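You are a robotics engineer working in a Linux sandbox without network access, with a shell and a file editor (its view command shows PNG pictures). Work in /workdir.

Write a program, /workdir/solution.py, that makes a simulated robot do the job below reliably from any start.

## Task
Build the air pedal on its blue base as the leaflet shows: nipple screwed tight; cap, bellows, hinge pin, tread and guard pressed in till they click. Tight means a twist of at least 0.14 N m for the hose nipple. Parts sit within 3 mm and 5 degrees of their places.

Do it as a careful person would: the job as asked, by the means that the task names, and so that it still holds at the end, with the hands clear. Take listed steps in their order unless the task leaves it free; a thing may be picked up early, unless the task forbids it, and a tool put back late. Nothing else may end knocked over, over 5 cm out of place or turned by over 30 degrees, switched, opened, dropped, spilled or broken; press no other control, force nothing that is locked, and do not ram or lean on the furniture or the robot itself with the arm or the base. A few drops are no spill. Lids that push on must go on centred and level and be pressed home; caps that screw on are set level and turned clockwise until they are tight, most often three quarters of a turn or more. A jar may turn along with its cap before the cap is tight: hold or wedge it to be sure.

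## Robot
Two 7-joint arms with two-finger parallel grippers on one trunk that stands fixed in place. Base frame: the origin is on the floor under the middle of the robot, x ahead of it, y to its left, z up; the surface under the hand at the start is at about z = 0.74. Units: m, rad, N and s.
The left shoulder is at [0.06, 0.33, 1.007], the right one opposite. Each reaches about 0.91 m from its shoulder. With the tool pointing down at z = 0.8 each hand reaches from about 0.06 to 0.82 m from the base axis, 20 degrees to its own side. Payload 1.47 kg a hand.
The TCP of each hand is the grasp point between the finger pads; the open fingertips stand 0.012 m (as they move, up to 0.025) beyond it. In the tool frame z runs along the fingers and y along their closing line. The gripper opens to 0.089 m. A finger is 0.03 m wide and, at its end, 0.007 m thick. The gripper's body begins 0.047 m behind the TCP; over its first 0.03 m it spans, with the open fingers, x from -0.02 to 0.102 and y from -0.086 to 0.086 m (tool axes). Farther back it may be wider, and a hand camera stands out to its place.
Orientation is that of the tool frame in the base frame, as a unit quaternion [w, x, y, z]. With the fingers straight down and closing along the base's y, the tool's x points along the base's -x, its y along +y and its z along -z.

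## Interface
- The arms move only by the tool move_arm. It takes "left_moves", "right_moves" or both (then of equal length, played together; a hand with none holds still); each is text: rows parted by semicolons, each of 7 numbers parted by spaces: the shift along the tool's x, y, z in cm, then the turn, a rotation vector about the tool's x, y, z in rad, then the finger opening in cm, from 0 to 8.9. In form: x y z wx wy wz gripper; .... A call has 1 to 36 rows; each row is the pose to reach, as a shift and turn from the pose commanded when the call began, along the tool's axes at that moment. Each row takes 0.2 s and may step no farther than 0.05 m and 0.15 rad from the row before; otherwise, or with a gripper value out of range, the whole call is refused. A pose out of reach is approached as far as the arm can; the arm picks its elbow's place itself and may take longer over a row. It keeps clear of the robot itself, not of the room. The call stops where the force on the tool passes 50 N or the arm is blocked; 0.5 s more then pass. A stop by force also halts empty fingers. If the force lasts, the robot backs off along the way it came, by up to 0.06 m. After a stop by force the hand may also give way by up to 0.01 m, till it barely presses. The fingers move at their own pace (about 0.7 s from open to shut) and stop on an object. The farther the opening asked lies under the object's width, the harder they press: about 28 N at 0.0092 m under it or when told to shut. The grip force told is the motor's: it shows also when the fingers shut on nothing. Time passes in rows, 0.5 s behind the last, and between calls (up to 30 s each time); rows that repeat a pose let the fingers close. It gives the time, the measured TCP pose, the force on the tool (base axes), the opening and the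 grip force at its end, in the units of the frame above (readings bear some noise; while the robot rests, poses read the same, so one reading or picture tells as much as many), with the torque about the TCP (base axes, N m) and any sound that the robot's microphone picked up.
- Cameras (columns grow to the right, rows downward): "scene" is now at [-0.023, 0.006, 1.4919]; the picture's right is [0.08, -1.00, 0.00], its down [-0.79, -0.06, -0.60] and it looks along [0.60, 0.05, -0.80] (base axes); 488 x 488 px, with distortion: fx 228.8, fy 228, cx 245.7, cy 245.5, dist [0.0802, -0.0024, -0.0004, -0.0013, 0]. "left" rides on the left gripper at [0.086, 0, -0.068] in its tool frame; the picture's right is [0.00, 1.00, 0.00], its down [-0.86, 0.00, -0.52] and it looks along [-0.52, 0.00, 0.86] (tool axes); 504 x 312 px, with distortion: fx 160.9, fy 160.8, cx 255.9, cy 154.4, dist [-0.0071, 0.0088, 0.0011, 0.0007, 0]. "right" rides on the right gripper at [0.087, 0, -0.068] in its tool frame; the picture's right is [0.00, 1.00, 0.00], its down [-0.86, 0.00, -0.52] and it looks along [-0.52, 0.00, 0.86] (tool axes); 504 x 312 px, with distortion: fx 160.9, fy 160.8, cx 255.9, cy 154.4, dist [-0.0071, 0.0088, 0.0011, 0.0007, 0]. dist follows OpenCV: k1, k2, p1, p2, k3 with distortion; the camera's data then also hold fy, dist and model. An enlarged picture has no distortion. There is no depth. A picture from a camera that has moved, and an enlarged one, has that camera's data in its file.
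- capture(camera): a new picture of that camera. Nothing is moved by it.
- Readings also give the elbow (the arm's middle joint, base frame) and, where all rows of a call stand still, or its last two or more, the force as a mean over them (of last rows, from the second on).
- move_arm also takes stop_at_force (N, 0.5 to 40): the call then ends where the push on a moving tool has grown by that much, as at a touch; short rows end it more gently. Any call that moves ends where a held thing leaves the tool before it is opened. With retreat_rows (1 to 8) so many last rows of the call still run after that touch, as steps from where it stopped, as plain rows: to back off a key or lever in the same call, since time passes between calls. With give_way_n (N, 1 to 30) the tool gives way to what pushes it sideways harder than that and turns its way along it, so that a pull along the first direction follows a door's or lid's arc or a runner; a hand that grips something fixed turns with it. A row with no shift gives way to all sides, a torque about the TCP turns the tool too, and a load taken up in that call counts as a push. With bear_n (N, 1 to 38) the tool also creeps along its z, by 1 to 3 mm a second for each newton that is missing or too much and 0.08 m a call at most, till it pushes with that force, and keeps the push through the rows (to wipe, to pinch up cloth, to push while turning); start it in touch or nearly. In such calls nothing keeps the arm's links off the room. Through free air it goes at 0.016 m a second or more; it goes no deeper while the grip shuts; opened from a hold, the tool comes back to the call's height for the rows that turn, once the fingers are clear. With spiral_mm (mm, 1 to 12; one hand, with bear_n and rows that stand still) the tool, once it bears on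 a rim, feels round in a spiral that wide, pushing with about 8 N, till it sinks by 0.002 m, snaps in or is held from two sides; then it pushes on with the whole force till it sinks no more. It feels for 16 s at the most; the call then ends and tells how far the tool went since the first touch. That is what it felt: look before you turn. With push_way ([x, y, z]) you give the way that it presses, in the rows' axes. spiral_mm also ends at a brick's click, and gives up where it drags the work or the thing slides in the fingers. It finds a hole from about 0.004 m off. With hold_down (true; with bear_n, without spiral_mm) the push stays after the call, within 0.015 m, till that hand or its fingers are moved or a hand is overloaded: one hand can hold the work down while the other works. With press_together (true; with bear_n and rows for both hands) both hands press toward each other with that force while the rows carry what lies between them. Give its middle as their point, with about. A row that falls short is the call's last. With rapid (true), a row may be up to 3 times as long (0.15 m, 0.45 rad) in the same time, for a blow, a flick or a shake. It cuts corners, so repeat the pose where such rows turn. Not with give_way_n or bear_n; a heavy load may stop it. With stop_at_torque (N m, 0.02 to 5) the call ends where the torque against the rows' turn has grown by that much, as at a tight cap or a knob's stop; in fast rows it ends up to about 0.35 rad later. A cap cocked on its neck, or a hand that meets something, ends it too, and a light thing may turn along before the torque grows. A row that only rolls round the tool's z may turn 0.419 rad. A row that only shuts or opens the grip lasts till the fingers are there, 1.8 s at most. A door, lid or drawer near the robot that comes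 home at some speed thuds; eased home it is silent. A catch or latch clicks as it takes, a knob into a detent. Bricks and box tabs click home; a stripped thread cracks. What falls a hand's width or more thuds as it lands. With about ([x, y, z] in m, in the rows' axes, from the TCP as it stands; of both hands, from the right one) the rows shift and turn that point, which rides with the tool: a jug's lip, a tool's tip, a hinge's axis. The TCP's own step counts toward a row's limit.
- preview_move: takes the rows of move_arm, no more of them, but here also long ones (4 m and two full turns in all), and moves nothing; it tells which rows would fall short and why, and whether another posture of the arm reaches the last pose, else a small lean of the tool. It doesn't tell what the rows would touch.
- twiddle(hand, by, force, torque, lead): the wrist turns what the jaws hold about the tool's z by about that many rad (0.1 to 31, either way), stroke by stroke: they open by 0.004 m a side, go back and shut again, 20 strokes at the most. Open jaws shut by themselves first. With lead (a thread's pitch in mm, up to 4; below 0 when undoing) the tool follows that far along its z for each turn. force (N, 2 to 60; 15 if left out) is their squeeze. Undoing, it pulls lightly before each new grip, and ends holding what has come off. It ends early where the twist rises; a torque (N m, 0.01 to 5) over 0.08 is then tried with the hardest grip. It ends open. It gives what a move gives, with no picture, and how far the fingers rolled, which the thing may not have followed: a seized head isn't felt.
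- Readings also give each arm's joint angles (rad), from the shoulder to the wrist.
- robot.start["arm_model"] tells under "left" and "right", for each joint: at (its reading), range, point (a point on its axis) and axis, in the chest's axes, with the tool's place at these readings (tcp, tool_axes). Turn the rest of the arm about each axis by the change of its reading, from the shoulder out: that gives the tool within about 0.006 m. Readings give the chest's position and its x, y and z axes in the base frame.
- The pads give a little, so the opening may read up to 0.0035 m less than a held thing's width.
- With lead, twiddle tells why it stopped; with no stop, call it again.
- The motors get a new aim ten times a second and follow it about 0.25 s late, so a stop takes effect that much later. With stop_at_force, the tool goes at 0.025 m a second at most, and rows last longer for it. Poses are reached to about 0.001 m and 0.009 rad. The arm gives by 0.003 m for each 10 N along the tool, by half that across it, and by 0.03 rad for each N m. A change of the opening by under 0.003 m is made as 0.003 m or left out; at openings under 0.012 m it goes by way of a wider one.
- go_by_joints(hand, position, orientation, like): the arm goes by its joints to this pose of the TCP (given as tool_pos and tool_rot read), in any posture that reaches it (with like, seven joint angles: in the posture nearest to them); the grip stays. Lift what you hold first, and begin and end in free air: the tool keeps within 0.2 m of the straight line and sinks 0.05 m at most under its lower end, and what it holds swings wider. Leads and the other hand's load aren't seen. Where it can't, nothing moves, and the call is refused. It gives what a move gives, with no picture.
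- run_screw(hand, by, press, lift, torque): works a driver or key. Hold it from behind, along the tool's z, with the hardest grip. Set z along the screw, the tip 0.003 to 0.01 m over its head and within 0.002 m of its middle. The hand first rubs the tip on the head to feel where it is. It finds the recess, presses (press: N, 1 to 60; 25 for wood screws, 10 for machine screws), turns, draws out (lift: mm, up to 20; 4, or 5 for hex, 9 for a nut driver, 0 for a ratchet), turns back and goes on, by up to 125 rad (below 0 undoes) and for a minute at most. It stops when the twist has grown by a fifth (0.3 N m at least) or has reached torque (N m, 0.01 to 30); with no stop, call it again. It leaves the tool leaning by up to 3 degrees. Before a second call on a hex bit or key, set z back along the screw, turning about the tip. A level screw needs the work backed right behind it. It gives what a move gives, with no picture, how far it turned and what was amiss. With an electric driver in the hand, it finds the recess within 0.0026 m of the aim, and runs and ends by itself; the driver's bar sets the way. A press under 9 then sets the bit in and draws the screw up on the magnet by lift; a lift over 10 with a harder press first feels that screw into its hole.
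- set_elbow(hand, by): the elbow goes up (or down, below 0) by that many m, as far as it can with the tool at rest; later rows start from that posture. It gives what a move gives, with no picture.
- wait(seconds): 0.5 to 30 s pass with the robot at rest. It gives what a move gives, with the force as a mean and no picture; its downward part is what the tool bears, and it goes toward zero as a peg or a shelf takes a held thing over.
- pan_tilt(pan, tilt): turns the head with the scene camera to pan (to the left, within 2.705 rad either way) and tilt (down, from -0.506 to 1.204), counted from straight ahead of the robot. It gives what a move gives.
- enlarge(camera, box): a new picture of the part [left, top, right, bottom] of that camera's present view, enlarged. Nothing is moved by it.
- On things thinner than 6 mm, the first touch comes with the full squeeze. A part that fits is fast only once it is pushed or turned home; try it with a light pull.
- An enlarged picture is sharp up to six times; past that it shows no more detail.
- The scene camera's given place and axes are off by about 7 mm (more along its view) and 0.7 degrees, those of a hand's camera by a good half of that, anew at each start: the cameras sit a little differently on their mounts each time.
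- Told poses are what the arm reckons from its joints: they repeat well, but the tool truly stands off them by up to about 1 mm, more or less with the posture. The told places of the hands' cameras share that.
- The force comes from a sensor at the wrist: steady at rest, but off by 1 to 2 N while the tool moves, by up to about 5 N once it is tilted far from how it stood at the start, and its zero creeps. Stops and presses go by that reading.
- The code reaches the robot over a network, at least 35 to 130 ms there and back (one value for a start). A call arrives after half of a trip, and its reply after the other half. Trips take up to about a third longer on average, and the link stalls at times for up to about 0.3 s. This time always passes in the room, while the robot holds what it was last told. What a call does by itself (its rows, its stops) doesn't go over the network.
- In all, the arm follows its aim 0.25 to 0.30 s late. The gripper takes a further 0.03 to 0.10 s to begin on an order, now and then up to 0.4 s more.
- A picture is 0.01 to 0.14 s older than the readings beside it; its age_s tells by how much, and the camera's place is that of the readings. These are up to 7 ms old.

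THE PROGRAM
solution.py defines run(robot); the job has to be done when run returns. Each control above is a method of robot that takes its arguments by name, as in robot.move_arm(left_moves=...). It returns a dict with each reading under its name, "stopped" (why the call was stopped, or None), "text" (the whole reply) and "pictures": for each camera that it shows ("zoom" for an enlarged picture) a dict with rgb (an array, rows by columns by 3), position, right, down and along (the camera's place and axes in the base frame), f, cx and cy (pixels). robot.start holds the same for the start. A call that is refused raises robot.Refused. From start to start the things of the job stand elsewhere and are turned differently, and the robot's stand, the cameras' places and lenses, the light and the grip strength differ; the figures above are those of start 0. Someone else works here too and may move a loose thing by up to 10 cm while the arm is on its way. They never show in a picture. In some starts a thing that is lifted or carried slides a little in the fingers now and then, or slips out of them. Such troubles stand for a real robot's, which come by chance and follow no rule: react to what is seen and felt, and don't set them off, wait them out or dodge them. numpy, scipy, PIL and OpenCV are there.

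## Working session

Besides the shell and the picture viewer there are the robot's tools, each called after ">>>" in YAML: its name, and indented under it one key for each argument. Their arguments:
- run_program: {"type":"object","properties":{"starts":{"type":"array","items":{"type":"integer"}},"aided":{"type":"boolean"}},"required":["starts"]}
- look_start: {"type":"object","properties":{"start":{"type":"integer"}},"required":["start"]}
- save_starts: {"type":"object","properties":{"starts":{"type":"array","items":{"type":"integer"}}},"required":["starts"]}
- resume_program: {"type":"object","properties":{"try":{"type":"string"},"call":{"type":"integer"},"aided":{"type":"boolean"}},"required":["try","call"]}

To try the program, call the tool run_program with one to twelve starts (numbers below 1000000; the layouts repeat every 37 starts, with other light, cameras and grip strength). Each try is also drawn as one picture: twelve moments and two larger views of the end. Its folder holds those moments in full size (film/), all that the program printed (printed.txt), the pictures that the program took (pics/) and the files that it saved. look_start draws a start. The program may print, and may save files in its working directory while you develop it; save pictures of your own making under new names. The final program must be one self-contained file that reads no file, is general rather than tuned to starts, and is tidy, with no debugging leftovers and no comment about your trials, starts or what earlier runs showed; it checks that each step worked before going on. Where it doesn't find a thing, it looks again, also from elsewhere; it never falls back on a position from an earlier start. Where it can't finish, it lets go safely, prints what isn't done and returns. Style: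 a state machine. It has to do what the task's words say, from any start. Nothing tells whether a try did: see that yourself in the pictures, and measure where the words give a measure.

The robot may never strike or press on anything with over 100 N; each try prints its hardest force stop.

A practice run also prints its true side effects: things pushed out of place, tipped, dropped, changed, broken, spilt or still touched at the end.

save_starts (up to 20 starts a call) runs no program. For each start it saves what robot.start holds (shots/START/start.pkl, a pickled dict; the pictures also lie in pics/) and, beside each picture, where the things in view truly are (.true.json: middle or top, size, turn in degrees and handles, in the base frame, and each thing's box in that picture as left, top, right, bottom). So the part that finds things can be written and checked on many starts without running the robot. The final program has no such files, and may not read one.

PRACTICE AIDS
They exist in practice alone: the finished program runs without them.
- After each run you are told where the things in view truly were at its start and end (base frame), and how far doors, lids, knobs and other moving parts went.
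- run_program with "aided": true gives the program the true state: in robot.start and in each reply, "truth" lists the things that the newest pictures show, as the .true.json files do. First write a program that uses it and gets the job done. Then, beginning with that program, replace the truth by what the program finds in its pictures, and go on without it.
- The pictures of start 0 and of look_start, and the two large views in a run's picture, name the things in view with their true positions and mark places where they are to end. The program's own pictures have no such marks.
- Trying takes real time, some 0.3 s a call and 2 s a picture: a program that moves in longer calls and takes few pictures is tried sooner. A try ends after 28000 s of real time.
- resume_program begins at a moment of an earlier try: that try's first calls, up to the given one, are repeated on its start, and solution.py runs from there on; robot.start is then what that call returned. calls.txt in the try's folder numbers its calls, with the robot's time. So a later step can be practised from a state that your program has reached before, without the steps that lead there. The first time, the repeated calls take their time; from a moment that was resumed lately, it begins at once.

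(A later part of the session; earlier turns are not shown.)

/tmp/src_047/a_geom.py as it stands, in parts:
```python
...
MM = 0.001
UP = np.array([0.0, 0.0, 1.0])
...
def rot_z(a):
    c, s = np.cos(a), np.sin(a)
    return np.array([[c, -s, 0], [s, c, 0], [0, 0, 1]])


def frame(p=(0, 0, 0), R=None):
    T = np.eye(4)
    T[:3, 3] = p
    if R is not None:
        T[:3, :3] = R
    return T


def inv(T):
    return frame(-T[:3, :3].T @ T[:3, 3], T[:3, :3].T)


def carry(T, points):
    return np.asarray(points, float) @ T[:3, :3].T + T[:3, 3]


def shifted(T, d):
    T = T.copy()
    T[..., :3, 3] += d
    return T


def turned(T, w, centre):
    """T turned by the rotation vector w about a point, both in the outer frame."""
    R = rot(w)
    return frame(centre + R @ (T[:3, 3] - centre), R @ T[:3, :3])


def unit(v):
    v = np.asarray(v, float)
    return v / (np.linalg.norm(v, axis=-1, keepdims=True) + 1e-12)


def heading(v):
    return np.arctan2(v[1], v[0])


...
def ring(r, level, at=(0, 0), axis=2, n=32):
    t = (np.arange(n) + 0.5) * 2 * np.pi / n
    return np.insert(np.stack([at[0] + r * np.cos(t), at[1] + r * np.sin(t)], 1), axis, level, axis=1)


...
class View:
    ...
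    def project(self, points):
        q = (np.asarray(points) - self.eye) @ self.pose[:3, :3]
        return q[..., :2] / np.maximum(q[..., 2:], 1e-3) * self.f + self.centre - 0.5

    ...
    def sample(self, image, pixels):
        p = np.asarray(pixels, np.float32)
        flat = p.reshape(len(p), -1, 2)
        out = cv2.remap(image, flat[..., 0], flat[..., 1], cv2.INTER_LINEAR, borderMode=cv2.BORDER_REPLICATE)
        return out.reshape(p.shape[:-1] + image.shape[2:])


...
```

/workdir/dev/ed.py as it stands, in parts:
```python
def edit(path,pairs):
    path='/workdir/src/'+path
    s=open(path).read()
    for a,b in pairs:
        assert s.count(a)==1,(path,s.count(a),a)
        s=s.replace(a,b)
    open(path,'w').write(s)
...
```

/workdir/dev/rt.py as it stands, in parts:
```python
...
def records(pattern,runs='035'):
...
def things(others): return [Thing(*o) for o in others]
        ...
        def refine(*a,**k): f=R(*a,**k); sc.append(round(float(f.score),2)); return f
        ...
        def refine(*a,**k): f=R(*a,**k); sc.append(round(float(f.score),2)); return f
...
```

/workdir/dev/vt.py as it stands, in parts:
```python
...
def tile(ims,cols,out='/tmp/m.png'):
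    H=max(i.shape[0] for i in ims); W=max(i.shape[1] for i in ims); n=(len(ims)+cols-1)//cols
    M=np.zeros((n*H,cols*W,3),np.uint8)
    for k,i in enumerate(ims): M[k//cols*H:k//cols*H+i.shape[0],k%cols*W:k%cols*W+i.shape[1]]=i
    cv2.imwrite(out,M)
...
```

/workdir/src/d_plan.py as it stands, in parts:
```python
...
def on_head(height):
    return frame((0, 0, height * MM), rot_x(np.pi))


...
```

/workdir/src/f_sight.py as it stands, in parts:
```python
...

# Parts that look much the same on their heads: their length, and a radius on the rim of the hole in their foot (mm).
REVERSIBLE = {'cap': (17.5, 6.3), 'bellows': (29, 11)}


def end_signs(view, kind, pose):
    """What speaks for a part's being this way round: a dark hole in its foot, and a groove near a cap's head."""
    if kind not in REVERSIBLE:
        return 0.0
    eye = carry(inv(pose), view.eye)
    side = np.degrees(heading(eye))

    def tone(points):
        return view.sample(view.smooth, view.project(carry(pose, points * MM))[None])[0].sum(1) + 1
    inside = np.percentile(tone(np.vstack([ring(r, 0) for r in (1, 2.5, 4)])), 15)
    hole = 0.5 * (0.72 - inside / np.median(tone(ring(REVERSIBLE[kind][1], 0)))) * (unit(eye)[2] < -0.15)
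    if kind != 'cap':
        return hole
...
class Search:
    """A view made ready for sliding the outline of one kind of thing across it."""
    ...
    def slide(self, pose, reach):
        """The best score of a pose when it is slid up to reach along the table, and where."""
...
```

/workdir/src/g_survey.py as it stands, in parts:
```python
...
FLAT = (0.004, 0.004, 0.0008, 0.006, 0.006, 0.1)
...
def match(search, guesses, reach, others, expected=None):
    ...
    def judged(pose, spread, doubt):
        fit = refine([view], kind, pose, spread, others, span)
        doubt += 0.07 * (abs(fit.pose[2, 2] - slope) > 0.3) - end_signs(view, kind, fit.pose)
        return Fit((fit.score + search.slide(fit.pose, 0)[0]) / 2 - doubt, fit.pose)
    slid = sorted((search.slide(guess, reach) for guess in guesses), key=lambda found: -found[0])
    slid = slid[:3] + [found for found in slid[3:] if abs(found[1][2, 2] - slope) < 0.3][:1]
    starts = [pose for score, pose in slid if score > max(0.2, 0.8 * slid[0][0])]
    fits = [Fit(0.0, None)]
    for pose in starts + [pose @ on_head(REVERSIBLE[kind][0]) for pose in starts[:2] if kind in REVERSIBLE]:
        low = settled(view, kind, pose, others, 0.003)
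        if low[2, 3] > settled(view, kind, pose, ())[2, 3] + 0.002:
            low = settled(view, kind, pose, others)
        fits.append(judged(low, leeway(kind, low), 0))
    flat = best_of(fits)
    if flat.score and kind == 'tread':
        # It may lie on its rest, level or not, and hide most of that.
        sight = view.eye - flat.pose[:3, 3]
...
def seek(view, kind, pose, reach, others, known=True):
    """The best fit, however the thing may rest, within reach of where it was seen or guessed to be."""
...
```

```bash
cd /workdir; cat dev/ov.py; cat dev/rt.py; python3 dev/ov.py 51_100028 3 1 13 22 81 82 85 86; cat src/b_shapes.py
```

```text
# ov.py run[_start] cols scale views... -> /tmp/m.png
import sys
args=sys.argv[1:]
exec(open('/workdir/dev/ld.py').read())
def rundir(a):
    r,_,s=a.partition('_'); return sorted(glob.glob('/workdir/runs/%03d_start%s'%(int(r),s or '*')))[0]
def getview(d,n):
    q=pickle.load(open('%s/v/%03d.pkl'%(d,n),'rb')); T=q['told']
    v=View(dict(rgb=cv2.imdecode(q['jpg'],1),right=T[:3,0],down=T[:3,1],along=T[:3,2],position=T[:3,3],f=q['f'],cx=q['centre'][0],cy=q['centre'][1]))
    v.pose=q['pose']; v.eye=v.pose[:3,3]; v.hand=q['hand']; v.drawn=q['drawn']; v.n=n; v.cam=q['cam']; return v
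def drawn(v,sc):
    im=cv2.resize(v.rgb[...,::-1],None,fx=sc,fy=sc,interpolation=cv2.INTER_CUBIC)
    for (tag,kind,pose,others),col in zip(v.drawn,[(255,0,255),(0,255,255),(255,255,0),(0,0,255)]*5):
        o=Outline(v,SHAPES[kind],pose,covers_in(v,[Thing(*t) for t in others]),6/sc)
        for p in (o.pixels+0.5)*sc-0.5: cv2.circle(im,(int(round(p[0]*4)),int(round(p[1]*4))),3,col,-1,cv2.LINE_AA,2)
    if v.hand: im=im[::-1,::-1].copy()
    cv2.putText(im,'v%d %s '%(v.n,v.cam)+' '.join(d[1] for d in v.drawn),(3,12),0,0.45,(0,0,255),1); return im
if __name__=='__main__' and args:
    ims=[]; d=rundir(args[0])
    for a in args[3:]:
        if ':' in a: r,a=a.split(':'); d=rundir(r)
        lo,_,hi=a.partition('-')
        ims+=[drawn(getview(d,n),float(args[2])) for n in range(int(lo),int(hi or lo)+1)]
    tile(ims,int(args[1]))
# replays saved views: rt.py seek KIND | load | base
import sys; A=sys.argv[1:]; sys.argv=sys.argv[:1]
exec(open('/workdir/dev/ov.py').read())
import re,types
np.set_printoptions(precision=1,suppress=True)
def records(pattern,runs='035'):
    for d in sorted(glob.glob('/workdir/runs/%s_*'%runs)):
        tr=[]; fresh=False; allt={}
        for l in open(d+'/log.txt'):
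            m=re.match(r'\s+~ true (\w+) \[(.*?)\] yaw (\S+) tilt (\S+)',l)
            if m:
                if not fresh: tr=[]
                fresh=True; tr.append((m.group(1),np.array(m.group(2).split(),float),float(m.group(3)),float(m.group(4))))
            elif not l.startswith('     '): fresh=False
            m=re.match(pattern,l)
            if m:
                try: v=getview(d,int(m.group(1)))
                except Exception: continue
                yield d.split('start')[1],v,m,tr
def things(others): return [Thing(*o) for o in others]
def off(kind,pose,tr):
    c=[t for t in tr if t[0]==kind]
    if not c or pose is None: return ''
    mid=carry(pose,{'tread':(0,0,0.0065),'base':(0,0,0.023)}.get(kind,SHAPES[kind].middle))*1000
    t=min(c,key=lambda t:np.linalg.norm(t[1]-mid)); return '%s tilt %.0f/%.0f'%(mid-t[1],np.degrees(np.arccos(pose[2,2])),t[3])
ims=[]
def show(v,items):
    v.drawn=[('',k,p,o) for k,p,o in items if p is not None]; ims.append(drawn(v,0.7))
if A and A[0]=='seek':
    seen=collections.Counter()
    for s,v,m,tr in records(r'\s+seek v(\d+) (\w+) (%s) ([\d.]+)'%A[1],*A[2:]):
        seen[s]+=1
        if seen[s]>4: continue
        _,kind,pose,others=[x for x in v.drawn if x[0]=='seek'][0] if v.drawn else (0,0,None,0)
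        if pose is None: continue
        t0=time.time(); f=seek(v,kind,pose,0.02,things(others),v.cam!='scene')
        if v.cam=='scene': tr=[]
        print(s,v.n,v.cam,'old %s new %.2f'%(m.group(4),f.score),'at',carry(f.pose,SHAPES[kind].middle)*1000,'turn %.0f'%np.degrees(apart(like(kind,f.pose,pose) if kind in SEAT_OF else f.pose,pose)[1]),'tilt %.0f'%np.degrees(np.arccos(f.pose[2,2])),'|',off(kind,pose,tr),'->',off(kind,f.pose,tr),'%.1fs'%(time.time()-t0),flush=True)
        show(v,[(kind,f.pose,others)])
    tile(ims[:24],5)
if A and A[0]=='load':
    for s,v,m,tr in records(r'\s+load v(\d+) (\w+) ([\d.]+)',*A[1:]):
        _,kind,pose,others=[x for x in v.drawn if x[0]=='load'][0]
        if s=='21' and v.n>55: continue
        t=Thing(kind,pose); b=Bench(); b.things=things(others)+[t]
        arm=types.SimpleNamespace(load=t,pose=v.hand[0],opening=v.hand[1],first_hold=inv(pose)@v.hand[0],span={'bellows':0.044,'tread':0.048}.get(kind,v.hand[1]))
        sc=[]; R=refine
        def refine(*a,**k): f=R(*a,**k); sc.append(round(float(f.score),2)); return f
        fix_load(v,arm,b); refine=R
        d=np.linalg.norm(carry(pose,t.shape.corners)-carry(t.pose,t.shape.corners),axis=1).max()*1000
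        if d>1.5 or max(sc)<0.5 and kind!='bellows':
            print(s,v.n,kind,m.group(3),sc,'moved %.1f'%d,off(kind,pose,tr),'->',off(kind,t.pose,tr),flush=True); show(v,[(kind,t.pose,others)])
    tile(ims[:24],4)
if A and A[0]=='base':
    E=[]
    for s,v,m,tr in records(r'\s+base v(\d+) (\w+) ',*A[1:]):
        _,kind,pose,others=[x for x in v.drawn if x[0]=='base'][0]
        if v.cam=='scene': start=levelled(pose); continue
        if s=='21' and v.n>55: continue
        b=Bench(); b.base=Thing('base',pose); b.things=things(others)+[b.base]
        for t in b.things[:-1]: t.fitted=np.linalg.norm(t.middle-b.base.middle)<0.1 and not any(x[0]=='load' and np.allclose(x[2],t.pose) for x in v.drawn)
        b.move_base(start); sc=[]; R=refine
        def refine(*a,**k): f=R(*a,**k); sc.append(round(float(f.score),2)); return f
        try: trim_base(v,b)
        except Setback: print('SETBACK',s,v.n)
        refine=R
        t=[t for t in tr if t[0]=='base']
        if t:
            e=[(p[:2,3]*1000-t[0][1][:2]) for p in (start,pose,b.base.pose)]; E.append(e)
            if np.linalg.norm(e[2])>2 or not sc or sc[0]<0.5: print(s,v.n,sc,*e,flush=True)
    E=np.array(E); print(np.percentile(np.linalg.norm(E,axis=2),[50,90,99],axis=0).round(2).tolist())


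# ----------------------------------------------------------------------------
# What the things look like (mm, each in its own frame)
# ----------------------------------------------------------------------------

SIDES = (1, -1)
BOSS, STUD, POST, SLOT, HINGE = (79, 0), (-29, 0), (14, 13), (26, 48), (-74, 32)
PEG_HOLES = (29.3, 85.3)


def mirrored(half):
    return np.vstack([half, np.asarray(half) * [1, -1]])


def oblong(x, y, z):
    return [(x[0], y[0], z), (x[1], y[0], z), (x[1], y[1], z), (x[0], y[1], z)]


def base_shape():
    """Origin under the middle of the plate, x toward the boss."""
    def plate(inset, z):
        half = np.vstack([arc((-87, 48), 12 - inset, 90, 180), arc((49, 48), 12 - inset, 50, 90, 4),
                          arc((79.5, 0), 19.5 - inset, 4, 48)])
        return np.insert(mirrored(half), 2, z, axis=1)

    solids = [Solid(np.vstack([plate(0, 2), plate(0, 10), plate(1, 11)]), 1),
              lathe([(6, 11), (6, 18.5), (4.5, 20)], STUD, drawn=1), lathe([(11.9, 11), (11.9, 23)], BOSS),
              lathe([(8, -38), (8, -36)], HINGE, axis=1)]
    marks = [Mark(ring(4.55, 23, BOSS), UP), Mark(ring(5.3, -38, HINGE, axis=1), (0, -1, 0))]
    for s in SIDES:
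        solids += [lathe([(5, 11), (5, 25), (3, 27)], (POST[0], s * POST[1]), drawn=1),
                   block((-4, 56), (s * 41.5, s * 54.5), (11, 25)),
                   prism([(-87, 11), (-61, 11), (-63, 38), (-69, 42), (-79, 42), (-85, 38)], s * 30, s * 36, axis=1),
                   prism([(s * 30, 42), (s * 36, 42), (s * 36, 47)], -79, -69, axis=0)]
        solids += [prism([(-74, 11), (-74, 13.5), (x, 27.3), (x, 11)], s * 21, s * 29.8, axis=1) for x in (-88, -60)]
        marks.append(Mark(oblong((-1.5, 53.5), (s * 44, s * 52), 25), UP))
    return Shape(solids, marks)


def treadle_shape():
    """Origin in the middle of the hinge axis, x toward the toe."""
    solids = [block((0, 114.4), (-28.9, 28.9), (8.5, 11.7), drawn=1),
              block((111.9, 114.4), (-28.4, 28.4), (-13, 8.5), drawn=1)]
    marks = [Mark(ring(4.2, 11.7, (x, 0)), UP) for x in PEG_HOLES]
    for s in SIDES:
        solids += [lathe([(13.1, s * 25.3), (13.1, s * 28.7)], axis=1),
                   block((12, 112), (s * 25.5, s * 28.7), (1, 8.5), drawn=1)]
        marks.append(Mark(ring(5, s * 28.7, axis=1), (0, s, 0)))
    return Shape(solids, marks)


def guard_shape():
    """Origin between the feet, z toward the roof, y from leg to leg."""
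    solids = [block((-25, 25), (-40, 40), (92, 95))]
    for s in SIDES:
        solids += [block((-25, 25), (s * 46.5, s * 49.5), (0, 85.5)),
                   prism([(s * 49.5, 85.5), (s * 40, 95), (s * 38.7, 92), (s * 46.5, 84.2)], -25, 25, axis=0)]
    return Shape(solids)


# The round parts have z along their axis, and up once they are fitted.
SHAPES = {
    'base': base_shape(),
    'nipple': Shape([lathe([(3, -9), (4, -8), (4, 0)], drawn=1),
                     lathe([(11, 0), (12.2, 1.3), (12.2, 10.7), (11, 12)], drawn=1),
                     lathe([(3.8, 12), (3.8, 22.5), (2.7, 26)], drawn=1)]),
    'cap': Shape([lathe([(7.4, 0), (7.4, 16.8), (4.5, 18.8)], drawn=1)]),
    'bellows': Shape([lathe([(19, 0), (22, 4), (22, 22), (17, 29)], drawn=1)],
                     [Mark(ring(17, 29), UP), Mark(ring(19, 0), -UP), Mark(ring(6.3, 0), -UP)]),
    'spring': Shape([lathe([(8.3, 0), (8.3, 29.5)], drawn=1)], [Mark(ring(5.7, 0), -UP), Mark(ring(5.7, 29.5), UP)]),
    'treadle': treadle_shape(),
    'pin': Shape([lathe([(8.7, 0), (8.7, 15.3)], n=8), lathe([(2.2, -78.4), (3.6, -75.6), (3.6, 0)], drawn=1)]),
    'tread': Shape([block((-43.7, 43.7), (-23.8, 23.8), (2.8, 10.5), drawn=1)]
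                   + [lathe([(3, 0), (4, 2.8)], (s * 28, 0), n=8, drawn=0) for s in SIDES]),
    'guard': guard_shape(),
    'board': Shape([block((-75, 75), (-55, 55), (0, 9)), lathe([(4, 9), (4, 21)], (-47, 32)),
                    lathe([(4, 9), (4, 21)], (-2, 32)), lathe([(9, 9), (9, 21)], (48, 30))]),
    'rest': Shape([block((-50, 50), (-34, 34), (0, 8))]
                  + [block((-39, 39), (s * 9, s * 17), (8, 16)) for s in SIDES]),
    'leaflet': Shape([prism([(0, 0), (3, 0), (137, 265), (134, 265)], -210, 210, axis=1, drawn=1),
                      prism([(6, 0), (193, 0), (130, 250)], -208, 208, axis=1, drawn=0)]),
}

WIDEST = 0.089


def tip_length(opening):
    """How far the fingertips stand beyond the TCP; they swing on links 55 mm long."""
    return np.sqrt(0.055 ** 2 - (opening / 2 - 0.009) ** 2) - 0.030


def finger_joints(opening):
    """Where a finger's tip, its knuckle and the far end of its outer link are (y, z in the tool frame, mm)."""
    tip, share = np.array([opening / 2, tip_length(opening)]) / MM, opening / WIDEST
    return tip, tip + (10, -45), np.array([45 + 34 * share, -38 - 28 * share])


@functools.lru_cache(16)
def hand_shape(opening):
    """The hand as its own camera sees it."""
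    tip, knuckle, elbow = finger_joints(opening)
    finger = tip + [(-0.3, 0.7), (9, 0.7), (16, -17), (18, -45), (-0.3, -45)]
    links = np.array([knuckle + (-8, 8), knuckle + (8, 8), elbow + (4, -2), (elbow[0], -80), (4, -80), (4, -55)])
    return Shape([prism(outline * [s, 1], -half, half, axis=0) for outline, half in ((finger, 16), (links, 9))
                  for s in SIDES] + [block((-22, 22), (-50, 50), (-150, -47))])


def hand_balls(opening):
    """Balls (x, y, z, radius, in the tool frame) that cover the hand."""
    (half, tip), knuckle, elbow = finger_joints(opening)
    finger = list(itertools.product((-14.5, -7, 0, 7, 14.5), (half + 1, half + 5),
                                    tip - np.array([1, 6, 12, 19, 26, 32, 38]), [1]))
    finger += itertools.product((-5, 5), [half + 9.5], tip - np.array([10, 18, 26, 34]), [3])
    finger += itertools.product((-9, 0, 9), [half + 10], tip - np.array([43, 50]), [7])
    finger += [(0, *(knuckle + t * (elbow - knuckle)), 11) for t in (0.33, 0.67, 1)]
    balls = finger + [(x, -y, z, r) for x, y, z, r in finger]
    for z in (-56, -70, -88, -110, -135):
        depth = np.interp(z, (-155, -47), (30, 13))
        balls += itertools.product((-depth, depth), (-44, -29, -15, 0, 15, 29, 44), [z], [12])
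    balls += itertools.product((83, 103), (-7, 7), (-70, -91), [12])
    balls += [(70, 0, -97, 13), (52, 0, -109, 13), (0, 0, -165, 48), (0, 0, -205, 50), (0, 0, -247, 55)]
    return np.array(balls, float) * MM
```

View /tmp/m.png

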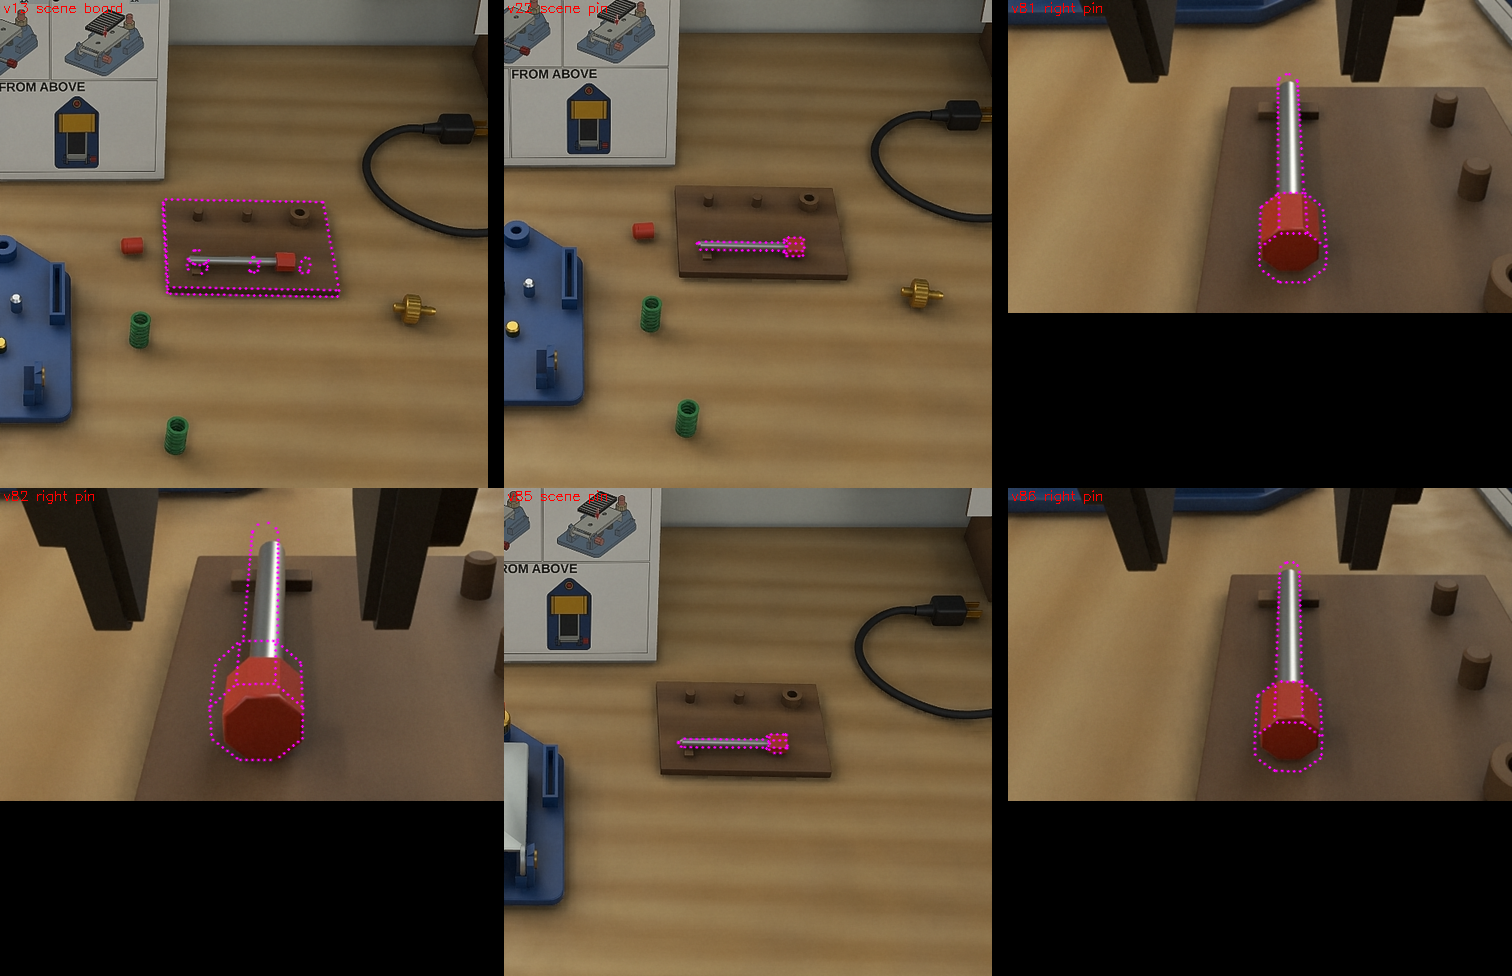

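```bash
cd /workdir; ls runs | sed 's/_.*//' | sort -u | tr '\n' ' '; echo; grep -h 'scene board' runs/04[0-9]_*/log.txt runs/051_*/log.txt 2>/dev/null| awk '{print $5, $NF}' | tr '\n' ';' | head -c 3000; echo; cat > /tmp/flip.py <<'EOF'
import sys; sys.argv=sys.argv[:1]
exec(open('/workdir/dev/rt.py').read())
for runs in ('04[0-4]','051','03[5-9]'):
  for s,v,m,tr in records(r'\s+seek v(\d+) (\w+) (board) ([\d.]+)',runs):
    if not v.drawn: continue
    _,kind,pose,others=[x for x in v.drawn if x[0]=='seek'][0]
    if pose is None: continue
    others=things(others)
    se=Search(v,'board',pose[:3,3],others)
    out=[]
    for P in (pose, turned(pose,np.pi*UP,pose[:3,3])):
        f=refine([v],'board',P,FLAT,others,0.009)
        out.append((f.score,se.slide(f.pose,0)[0],np.degrees(heading(f.pose[:3,0]))))
    print(runs,s,v.n,m.group(4),' | '.join('%.2f %.2f yaw %.0f'%o for o in out),flush=True)
EOF
python3 /tmp/flip.py 2>&1 | head -90
```

```text
003 004 005 006 007 008 009 010 011 012 013 014 015 016 017 018 019 020 021 022 023 024 025 026 027 028 029 030 031 032 033 034 035 037 038 039 040 041 042 043 044 045 046 047 048 049 050 051 
0.91 -5.9];0.82 -5.7];0.86 -2.9];0.79 5.3];0.80 5.1];0.80 5.1];0.82 -7.4];0.91 -4.9];0.87 4.8];0.88 4.8];0.88 1.3];0.89 5.3];0.90 5.2];0.82 -1.3];0.78 -1.3];0.88 -4.6];0.78 4.1];0.79 4.1];0.80 -1.5];0.78 -1.5];0.83 -1.4];0.76 -1.5];0.83 -173.1];0.83 171.9];0.85 -8.0];0.88 -1.8];0.86 -5.2];0.87 -2.8];0.89 5.8];0.89 5.8];0.89 5.8];0.90 5.8];0.84 -6.3];0.90 2.2];0.88 5.3];0.87 -1.3];0.80 -173.5];0.82 -173.4];0.82 -6.5];0.83 -6.6];0.90 -4.3];0.80 4.0];0.87 -1.1];0.78 5.3];0.83 5.3];0.82 6.8];0.83 -8.2];0.85 -8.1];0.87 6.7];0.87 173.1];0.87 -6.9];0.88 1.8];0.87 -4.8];0.88 2.4];0.89 2.4];0.88 0.7];0.88 0.7];0.87 3.3];0.85 -5.5];0.85 -2.0];0.85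 -0.1];0.83 -2.2];0.85 -5.6];0.86 -2.2];0.80 -5.7];0.85 -4.7];0.86 -4.7];0.89 -6.9];0.92 -6.9];0.92 -6.9];0.86 -3.0];0.78 178.8];0.82 -6.6];0.83 -6.4];0.88 -3.0];0.76 5.4];0.78 5.4];0.88 -5.4];0.83 -7.6];0.90 -4.7];0.87 4.7];
04[0-4] 0 13 0.91 0.81 1.01 yaw -51 | 0.75 0.98 yaw 129
04[0-4] 18 13 0.82 0.70 0.92 yaw -96 | 0.67 0.90 yaw 84
04[0-4] 19 13 0.86 0.77 0.95 yaw -78 | 0.75 0.92 yaw 102
04[0-4] 20 13 0.79 0.66 0.94 yaw -100 | 0.65 0.94 yaw 80
04[0-4] 20 89 0.80 0.66 0.97 yaw -100 | 0.61 0.94 yaw 80
04[0-4] 20 98 0.80 0.66 0.97 yaw -100 | 0.61 0.94 yaw 80
04[0-4] 22 13 0.82 0.72 0.92 yaw -82 | 0.71 0.90 yaw 98
04[0-4] 23 13 0.91 0.83 1.00 yaw -80 | 0.79 0.97 yaw 100
04[0-4] 24 13 0.87 0.76 0.98 yaw -85 | 0.76 0.94 yaw 95
04[0-4] 24 80 0.88 0.76 1.00 yaw -85 | 0.73 0.96 yaw 95
04[0-4] 25 13 0.88 0.76 1.00 yaw -74 | 0.75 0.97 yaw 106
04[0-4] 27 13 0.89 0.79 0.98 yaw -85 | 0.76 0.96 yaw 95
04[0-4] 27 83 0.90 0.79 1.01 yaw -85 | 0.74 0.98 yaw 95
04[0-4] 28 13 0.82 0.68 1.00 yaw -91 | 0.66 0.95 yaw 89
04[0-4] 28 61 0.78 0.67 0.93 yaw -91 | 0.66 0.88 yaw 89
04[0-4] 29 13 0.88 0.76 1.00 yaw -80 | 0.73 0.97 yaw 100
04[0-4] 31 13 0.78 0.67 0.91 yaw -101 | 0.65 0.89 yaw 79
04[0-4] 31 77 0.79 0.67 0.94 yaw -101 | 0.62 0.91 yaw 79
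04[0-4] 28 13 0.80 0.67 0.98 yaw -91 | 0.65 0.93 yaw 89
04[0-4] 28 13 0.78 0.67 0.95 yaw -92 | 0.65 0.90 yaw 89
04[0-4] 28 24 0.83 0.69 1.02 yaw -91 | 0.67 0.96 yaw 89
04[0-4] 28 13 0.76 0.65 0.94 yaw -91 | 0.62 0.89 yaw 89
04[0-4] 1 13 0.83 0.69 0.94 yaw -113 | 0.68 0.92 yaw 67
04[0-4] 1 67 0.83 0.70 0.96 yaw -113 | 0.68 0.95 yaw 67
04[0-4] 1 81 0.85 0.70 0.97 yaw -113 | 0.64 0.98 yaw 67
04[0-4] 10 13 0.88 0.77 0.96 yaw -92 | 0.77 0.92 yaw 88
04[0-4] 14 13 0.86 0.75 0.96 yaw -95 | 0.73 0.93 yaw 85
04[0-4] 16 13 0.87 0.78 0.94 yaw -78 | 0.74 0.91 yaw 102
04[0-4] 2 13 0.89 0.77 0.99 yaw -84 | 0.75 0.95 yaw 96
04[0-4] 2 63 0.89 0.78 0.99 yaw -84 | 0.76 0.95 yaw 96
04[0-4] 2 87 0.89 0.78 0.99 yaw -84 | 0.75 0.96 yaw 96
04[0-4] 2 140 0.90 0.78 1.00 yaw -84 | 0.74 0.97 yaw 96
04[0-4] 3 13 0.84 0.72 0.95 yaw -81 | 0.69 0.90 yaw 99
04[0-4] 30 13 0.90 0.80 1.01 yaw -58 | 0.79 0.98 yaw 122
04[0-4] 32 13 0.88 0.77 1.00 yaw -85 | 0.75 0.96 yaw 95
04[0-4] 33 13 0.87 0.81 0.90 yaw -76 | 0.77 0.90 yaw 104
04[0-4] 34 13 0.80 0.67 0.91 yaw -113 | 0.66 0.89 yaw 67
04[0-4] 34 34 0.82 0.67 0.98 yaw -113 | 0.67 0.94 yaw 67
04[0-4] 35 13 0.82 0.70 0.96 yaw -112 | 0.69 0.93 yaw 69
04[0-4] 35 81 0.83 0.71 0.97 yaw -112 | 0.65 0.95 yaw 69
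04[0-4] 5 13 0.90 0.81 1.02 yaw -79 | 0.76 0.97 yaw 101
051 100024 13 0.80 0.66 0.95 yaw -111 | 0.65 0.93 yaw 69
051 100025 13 0.85 0.73 0.95 yaw -95 | 0.70 0.93 yaw 85
051 100025 78 0.86 0.73 0.96 yaw -95 | 0.68 0.95 yaw 85
051 100026 13 0.89 0.79 0.99 yaw -67 | 0.77 0.96 yaw 113
051 100026 78 0.92 0.80 1.02 yaw -67 | 0.75 1.01 yaw 113
051 100026 87 0.92 0.81 1.02 yaw -67 | 0.75 1.00 yaw 113
051 100027 13 0.86 0.79 0.96 yaw -78 | 0.74 0.92 yaw 102
051 100028 13 0.78 0.68 0.88 yaw 89 | 0.67 0.90 yaw -91
051 100029 13 0.82 0.67 0.96 yaw -97 | 0.64 0.93 yaw 83
051 100029 91 0.83 0.68 0.99 yaw -96 | 0.62 0.95 yaw 83
051 100030 13 0.88 0.81 0.96 yaw -78 | 0.77 0.91 yaw 102
051 100031 13 0.76 0.60 0.94 yaw -100 | 0.60 0.90 yaw 81
051 100031 87 0.78 0.61 0.96 yaw -100 | 0.56 0.93 yaw 81
051 100032 13 0.88 0.78 0.99 yaw -80 | 0.76 0.96 yaw 100
051 100033 13 0.83 0.72 0.95 yaw -83 | 0.70 0.92 yaw 98
051 100034 13 0.90 0.80 0.99 yaw -80 | 0.77 0.97 yaw 100
051 100035 13 0.87 0.77 0.97 yaw -85 | 0.75 0.94 yaw 95
03[5-9] 1 13 0.82 0.70 0.95 yaw -113 | 0.69 0.92 yaw 67
03[5-9] 1 45 0.83 0.71 0.96 yaw -113 | 0.69 0.94 yaw 67
03[5-9] 10 13 0.87 0.78 0.97 yaw -92 | 0.76 0.94 yaw 88
03[5-9] 12 13 0.84 0.74 0.93 yaw -92 | 0.71 0.90 yaw 88
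03[5-9] 16 13 0.85 0.77 0.93 yaw -78 | 0.73 0.90 yaw 102
03[5-9] 2 13 0.88 0.76 0.98 yaw -84 | 0.74 0.95 yaw 96
03[5-9] 2 81 0.88 0.77 0.99 yaw -84 | 0.74 0.94 yaw 96
03[5-9] 21 13 0.90 0.79 1.00 yaw -80 | 0.76 0.97 yaw 99
03[5-9] 3 13 0.83 0.72 0.94 yaw -81 | 0.69 0.90 yaw 99
03[5-9] 30 13 0.89 0.81 1.02 yaw -58 | 0.78 0.99 yaw 122
03[5-9] 33 13 0.85 0.79 0.92 yaw -76 | 0.77 0.91 yaw 104
03[5-9] 36 13 0.84 0.76 0.92 yaw -88 | 0.72 0.89 yaw 92
03[5-9] 36 38 0.87 0.77 0.96 yaw -88 | 0.75 0.92 yaw 92
03[5-9] 5 13 0.90 0.80 1.00 yaw -79 | 0.77 0.96 yaw 101
03[5-9] 8 13 0.86 0.75 0.97 yaw -87 | 0.71 0.95 yaw 94
03[5-9] 8 76 0.88 0.74 1.00 yaw -87 | 0.69 0.97 yaw 94
03[5-9] 21 13 0.90 0.80 1.02 yaw -80 | 0.77 0.98 yaw 100
03[5-9] 11 13 0.83 0.68 0.95 yaw -90 | 0.64 0.92 yaw 90
03[5-9] 12 13 0.84 0.74 0.93 yaw -92 | 0.70 0.90 yaw 88
03[5-9] 13 13 0.79 0.62 0.97 yaw -110 | 0.60 0.93 yaw 70
03[5-9] 13 77 0.80 0.62 0.99 yaw -110 | 0.58 0.95 yaw 70
03[5-9] 14 13 0.85 0.76 0.96 yaw -95 | 0.75 0.92 yaw 85
03[5-9] 14 55 0.85 0.76 0.96 yaw -95 | 0.74 0.93 yaw 85
03[5-9] 14 64 0.85 0.76 0.96 yaw -95 | 0.75 0.93 yaw 85
03[5-9] 14 92 0.87 0.77 0.97 yaw -95 | 0.71 0.94 yaw 85
03[5-9] 15 13 0.90 0.81 0.99 yaw -67 | 0.76 0.97 yaw 113
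03[5-9] 17 13 0.81 0.69 0.94 yaw -92 | 0.67 0.92 yaw 88
03[5-9] 26 13 0.90 0.79 1.02 yaw -80 | 0.75 0.98 yaw 100
03[5-9] 35 13 0.83 0.70 0.97 yaw -112 | 0.69 0.94 yaw 69
03[5-9] 35 79 0.84 0.70 0.96 yaw -112 | 0.66 0.94 yaw 69
03[5-9] 35 92 0.84 0.71 0.95 yaw -112 | 0.65 0.94 yaw 69
03[5-9] 35 102 0.84 0.71 0.96 yaw -112 | 0.65 0.94 yaw 69
```

```bash
cd /workdir; cat > /tmp/flip2.py <<'EOF'
import sys; sys.argv=sys.argv[:1]
exec(open('/workdir/dev/rt.py').read())
ims=[]
for runs in ('051',):
  for s,v,m,tr in records(r'\s+seek v(\d+) (\w+) (board) ([\d.]+)',runs):
    if v.n!=13: continue
    _,kind,pose,others=[x for x in v.drawn if x[0]=='seek'][0]
    c=v.project(carry(pose,(0,0,0.009))).astype(int)
    im=v.rgb[max(0,c[1]-80):c[1]+80,max(0,c[0]-110):c[0]+110,::-1]
    ims.append(cv2.resize(im,(506,368),interpolation=cv2.INTER_CUBIC))
tile(ims[:9],3)
EOF
python3 /tmp/flip2.py
```

```text
(no output)
```

View /tmp/m.png

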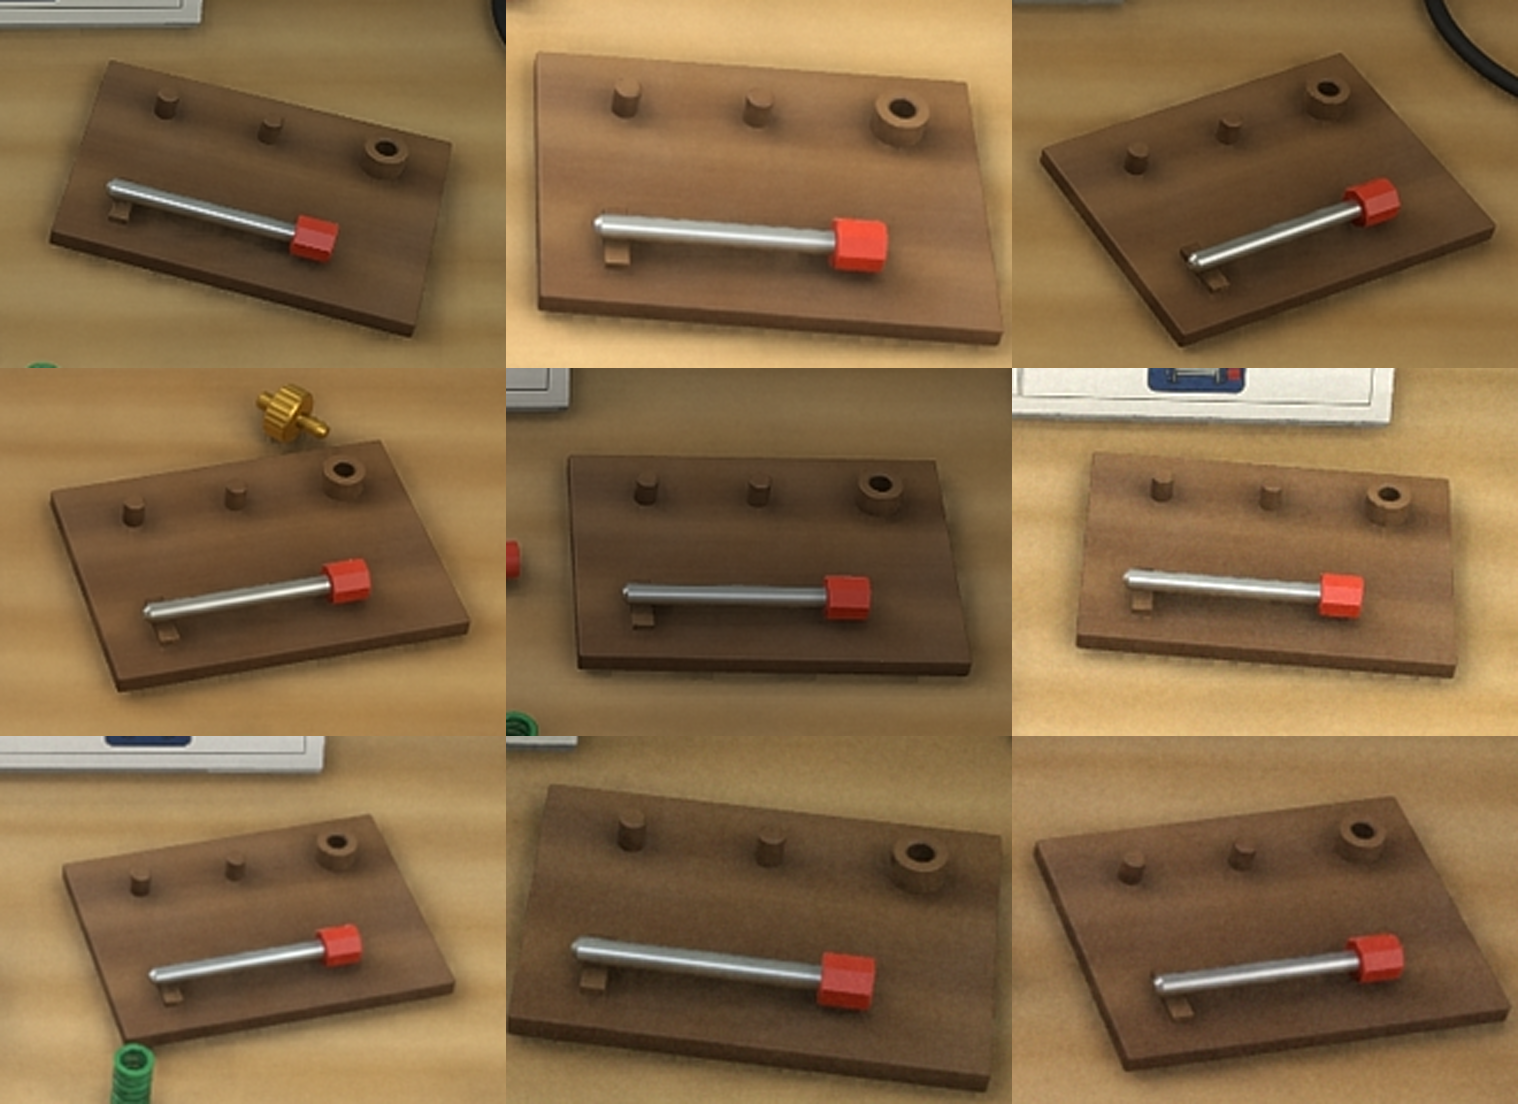

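```bash
cd /workdir; grep -n 'on_head\|REVERSIBLE' src/*.py dev/z_debug.py; grep -n 'def ring' -A8 src/a_geom.py; grep -n 'def on_head' -A6 src/d_plan.py
python3 - <<'EOF'
import sys; sys.path.insert(0,'dev')
from ed import *
edit('f_sight.py',[('''# Parts that look much the same on their heads: their length, and a radius on the rim of the hole in their foot (mm).
REVERSIBLE = {'cap': (17.5, 6.3), 'bellows': (29, 11)}


def end_signs(view, kind, pose):
    """What speaks for a part's being this way round: a dark hole in its foot, and a groove near a cap's head."""
    if kind not in REVERSIBLE:
        return 0.0
    eye = carry(inv(pose), view.eye)
    side = np.degrees(heading(eye))

    def tone(points):
        return view.sample(view.smooth, view.project(carry(pose, points * MM))[None])[0].sum(1) + 1
    inside = np.percentile(tone(np.vstack([ring(r, 0) for r in (1, 2.5, 4)])), 15)
    hole = 0.5 * (0.72 - inside / np.median(tone(ring(REVERSIBLE[kind][1], 0)))) * (unit(eye)[2] < -0.15)
''','''# Things that look much the same after a turn, but for one hole: its middle, the way it faces, a radius on its rim.
Reversal = collections.namedtuple('Reversal', 'turn hole facing rim')
REVERSIBLE = {
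    'cap': Reversal(on_head(17.5), (0, 0, 0), -UP, 6.3),
    'bellows': Reversal(on_head(29), (0, 0, 0), -UP, 11),
    'board': Reversal(frame(R=rot_z(np.pi)), (48, 30, 21), UP, 7),
}


def end_signs(view, kind, pose):
    """What speaks for a thing's being this way round: its dark hole, and a groove near a cap's head."""
    if kind not in REVERSIBLE:
        return 0.0
    _, middle, facing, rim = REVERSIBLE[kind]
    eye = carry(inv(pose), view.eye)
    side = np.degrees(heading(eye))

    def tone(points):
        return view.sample(view.smooth, view.project(carry(pose, points * MM))[None])[0].sum(1) + 1
    inside = np.percentile(tone(np.vstack([ring(r, 0) + middle for r in (1, 2.5, 4)])), 15)
    hole = 0.5 * (0.72 - inside / np.median(tone(ring(rim, 0) + middle))) * (unit(eye) @ facing > 0.15)
''')])
edit('g_survey.py',[("pose @ on_head(REVERSIBLE[kind][0]) for pose","pose @ REVERSIBLE[kind].turn for pose")])
EOF
bash dev/mk.sh dev/z_debug.py; cat dev/ld.py | head -20
cat > /tmp/flip.py <<'EOF'
import sys; sys.argv=sys.argv[:1]
exec(open('/workdir/dev/rt.py').read())
for runs in ('04[0-4]','051','03[5-9]'):
  for s,v,m,tr in records(r'\s+seek v(\d+) (\w+) (board) ([\d.]+)',runs):
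    if not v.drawn or v.n!=13: continue
    _,kind,pose,others=[x for x in v.drawn if x[0]=='seek'][0]
    if pose is None: continue
    others=things(others)
    f=seek(v,'board',shifted(pose,(0.004,0.003,0)),0.03,others,False)
    print(s,'%.2f yaw %.0f: %.2f %.2f'%(f.score,np.degrees(heading(f.pose[:3,0])),end_signs(v,'board',f.pose),end_signs(v,'board',f.pose@REVERSIBLE['board'].turn)),end=' | ',flush=True)
EOF
python3 /tmp/flip.py
```

```text
src/d_plan.py:24:def on_head(height):
src/d_plan.py:87:        turns += [on_head(29.5) @ T for T in turns]
src/f_sight.py:49:REVERSIBLE = {'cap': (17.5, 6.3), 'bellows': (29, 11)}
src/f_sight.py:54:    if kind not in REVERSIBLE:
src/f_sight.py:62:    hole = 0.5 * (0.72 - inside / np.median(tone(ring(REVERSIBLE[kind][1], 0)))) * (unit(eye)[2] < -0.15)
src/g_survey.py:92:    for pose in starts + [pose @ on_head(REVERSIBLE[kind][0]) for pose in starts[:2] if kind in REVERSIBLE]:
147:def ring(r, level, at=(0, 0), axis=2, n=32):
148-    t = (np.arange(n) + 0.5) * 2 * np.pi / n
149-    return np.insert(np.stack([at[0] + r * np.cos(t), at[1] + r * np.sin(t)], 1), axis, level, axis=1)
150-
151-
152-def lathe(profile, at=(0, 0), axis=2, n=32, drawn=2):
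153-    return Solid(np.vstack([ring(r, level, at, axis, n) for r, level in profile]), drawn)
154-
155-
24:def on_head(height):
25-    return frame((0, 0, height * MM), rot_x(np.pi))
26-
27-
28-# The ways in which each thing can rest on a level top.
29-RESTS = {
30-    'base': [frame()], 'board': [frame()], 'rest': [frame()], 'leaflet': [frame()], 'tread': [frame()],
import sys,json,glob,os,pickle,time
sys.path.insert(0,'/workdir')
for f in sorted(glob.glob('/workdir/src/[a-y]_*.py')): exec(compile(open(f).read(),f,'exec'))
np.set_printoptions(precision=4,suppress=True,linewidth=170)
class Fake:
    class Refused(Exception): pass
    def __init__(s,n): s.start=pickle.load(open(f'/workdir/shots/{n}/start.pkl','rb'))
exec(open('/workdir/dev/truthpose.py').read())
from tr import truth
_s=open('/workdir/dev/vt.py').read(); exec(_s[_s.index('def load'):])
def dataset(): return {int(f.split('start')[1].split('/')[0]):pickle.load(open(f,'rb')) for f in sorted(glob.glob('/workdir/runs/032_*/data.pkl'))}
if os.path.exists('/tmp/m.png'): os.remove('/tmp/m.png')
def mkview(l,mount=None):
    v=View(l['data'],mount); v.name=l['tag']
    if l['cam']!='scene':
        seat=np.array([[0,-0.8555,-0.5178,0.0868],[1,0,0,0.0003],[0,-0.5178,0.8555,-0.068],[0,0,0,1]])
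        w={'nipple':24.4,'cap':14.8,'bellows':44,'spring':16.6,'pin':16,'treadle':58,'tread':48,'guard':3}.get(l['tag'],71)
        v.hand=(v.told@inv(seat),w*MM+0.018)
    return v
def tbase(d):
0 1.14 yaw -51: 0.23 -0.41 | 18 1.01 yaw -96: 0.19 -0.11 | 19 1.07 yaw -78: 0.20 -0.14 | 20 1.00 yaw -100: 0.21 -0.11 | 22 1.04 yaw -82: 0.22 -0.20 | 23 1.14 yaw -80: 0.23 -0.20 | 24 1.05 yaw -85: 0.18 -0.14 | 25 1.09 yaw -74: 0.21 -0.21 | 27 1.12 yaw -85: 0.23 -0.20 | 28 1.02 yaw -91: 0.18 -0.17 | 29 1.09 yaw -80: 0.21 -0.18 | 31 0.99 yaw -101: 0.21 -0.12 | 28 1.02 yaw -91: 0.20 -0.19 | 28 0.99 yaw -91: 0.18 -0.19 | 28 0.99 yaw -91: 0.20 -0.19 | 1 1.06 yaw -113: 0.23 -0.16 | 10 1.09 yaw -92: 0.21 -0.20 | 14 1.07 yaw -95: 0.21 -0.18 | 16 1.06 yaw -78: 0.20 -0.20 | 2 1.10 yaw -84: 0.22 -0.13 | 3 1.07 yaw -81: 0.22 -0.23 | 30 1.11 yaw -58: 0.21 -0.21 | 32 1.06 yaw -85: 0.18 -0.15 | 33 1.07 yaw -76: 0.21 -0.18 | 34 1.03 yaw -113: 0.23 -0.19 | 35 1.04 yaw -112: 0.21 -0.11 | 5 1.10 yaw -79: 0.21 -0.19 | 100024 1.02 yaw -111: 0.21 -0.16 | 100025 1.06 yaw -95: 0.21 -0.18 | 100026 1.11 yaw -67: 0.22 -0.23 | 100027 1.09 yaw -78: 0.22 -0.16 | 100028 1.01 yaw -91: 0.21 -0.15 | 100029 1.00 yaw -97: 0.19 -0.10 | 100030 1.09 yaw -78: 0.21 -0.19 | 100031 0.98 yaw -100: 0.21 -0.13 | 100032 1.09 yaw -80: 0.20 -0.21 | 100033 1.06 yaw -83: 0.23 -0.18 | 100034 1.13 yaw -80: 0.22 -0.21 | 100035 1.06 yaw -85: 0.19 -0.18 | 1 1.05 yaw -113: 0.23 -0.16 | 10 1.09 yaw -92: 0.21 -0.18 | 12 1.05 yaw -92: 0.21 -0.12 | 16 1.06 yaw -78: 0.20 -0.19 | 2 1.09 yaw -84: 0.22 -0.12 | 21 1.12 yaw -80: 0.22 -0.25 | 3 1.07 yaw -81: 0.23 -0.20 | 30 1.12 yaw -58: 0.20 -0.25 | 33 1.07 yaw -76: 0.22 -0.18 | 36 1.05 yaw -88: 0.21 -0.12 | 5 1.09 yaw -79: 0.21 -0.20 | 8 1.07 yaw -87: 0.22 -0.17 | 21 1.13 yaw -80: 0.22 -0.22 |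 11 1.01 yaw -90: 0.20 -0.21 | 12 1.05 yaw -92: 0.21 -0.11 | 13 0.98 yaw -110: 0.18 -0.15 | 14 1.07 yaw -95: 0.21 -0.14 | 15 1.09 yaw -67: 0.19 -0.20 | 17 1.03 yaw -92: 0.22 -0.18 | 26 1.12 yaw -80: 0.23 -0.16 | 35 1.05 yaw -112: 0.21 -0.11 | 4 1.06 yaw -88: 0.20 -0.19 | 6 1.08 yaw -73: 0.20 -0.14 | 7 1.10 yaw -89: 0.20 -0.19 | 9 1.10 yaw -80: 0.23 -0.17 | 7 1.09 yaw -89: 0.19 -0.16 | 
```

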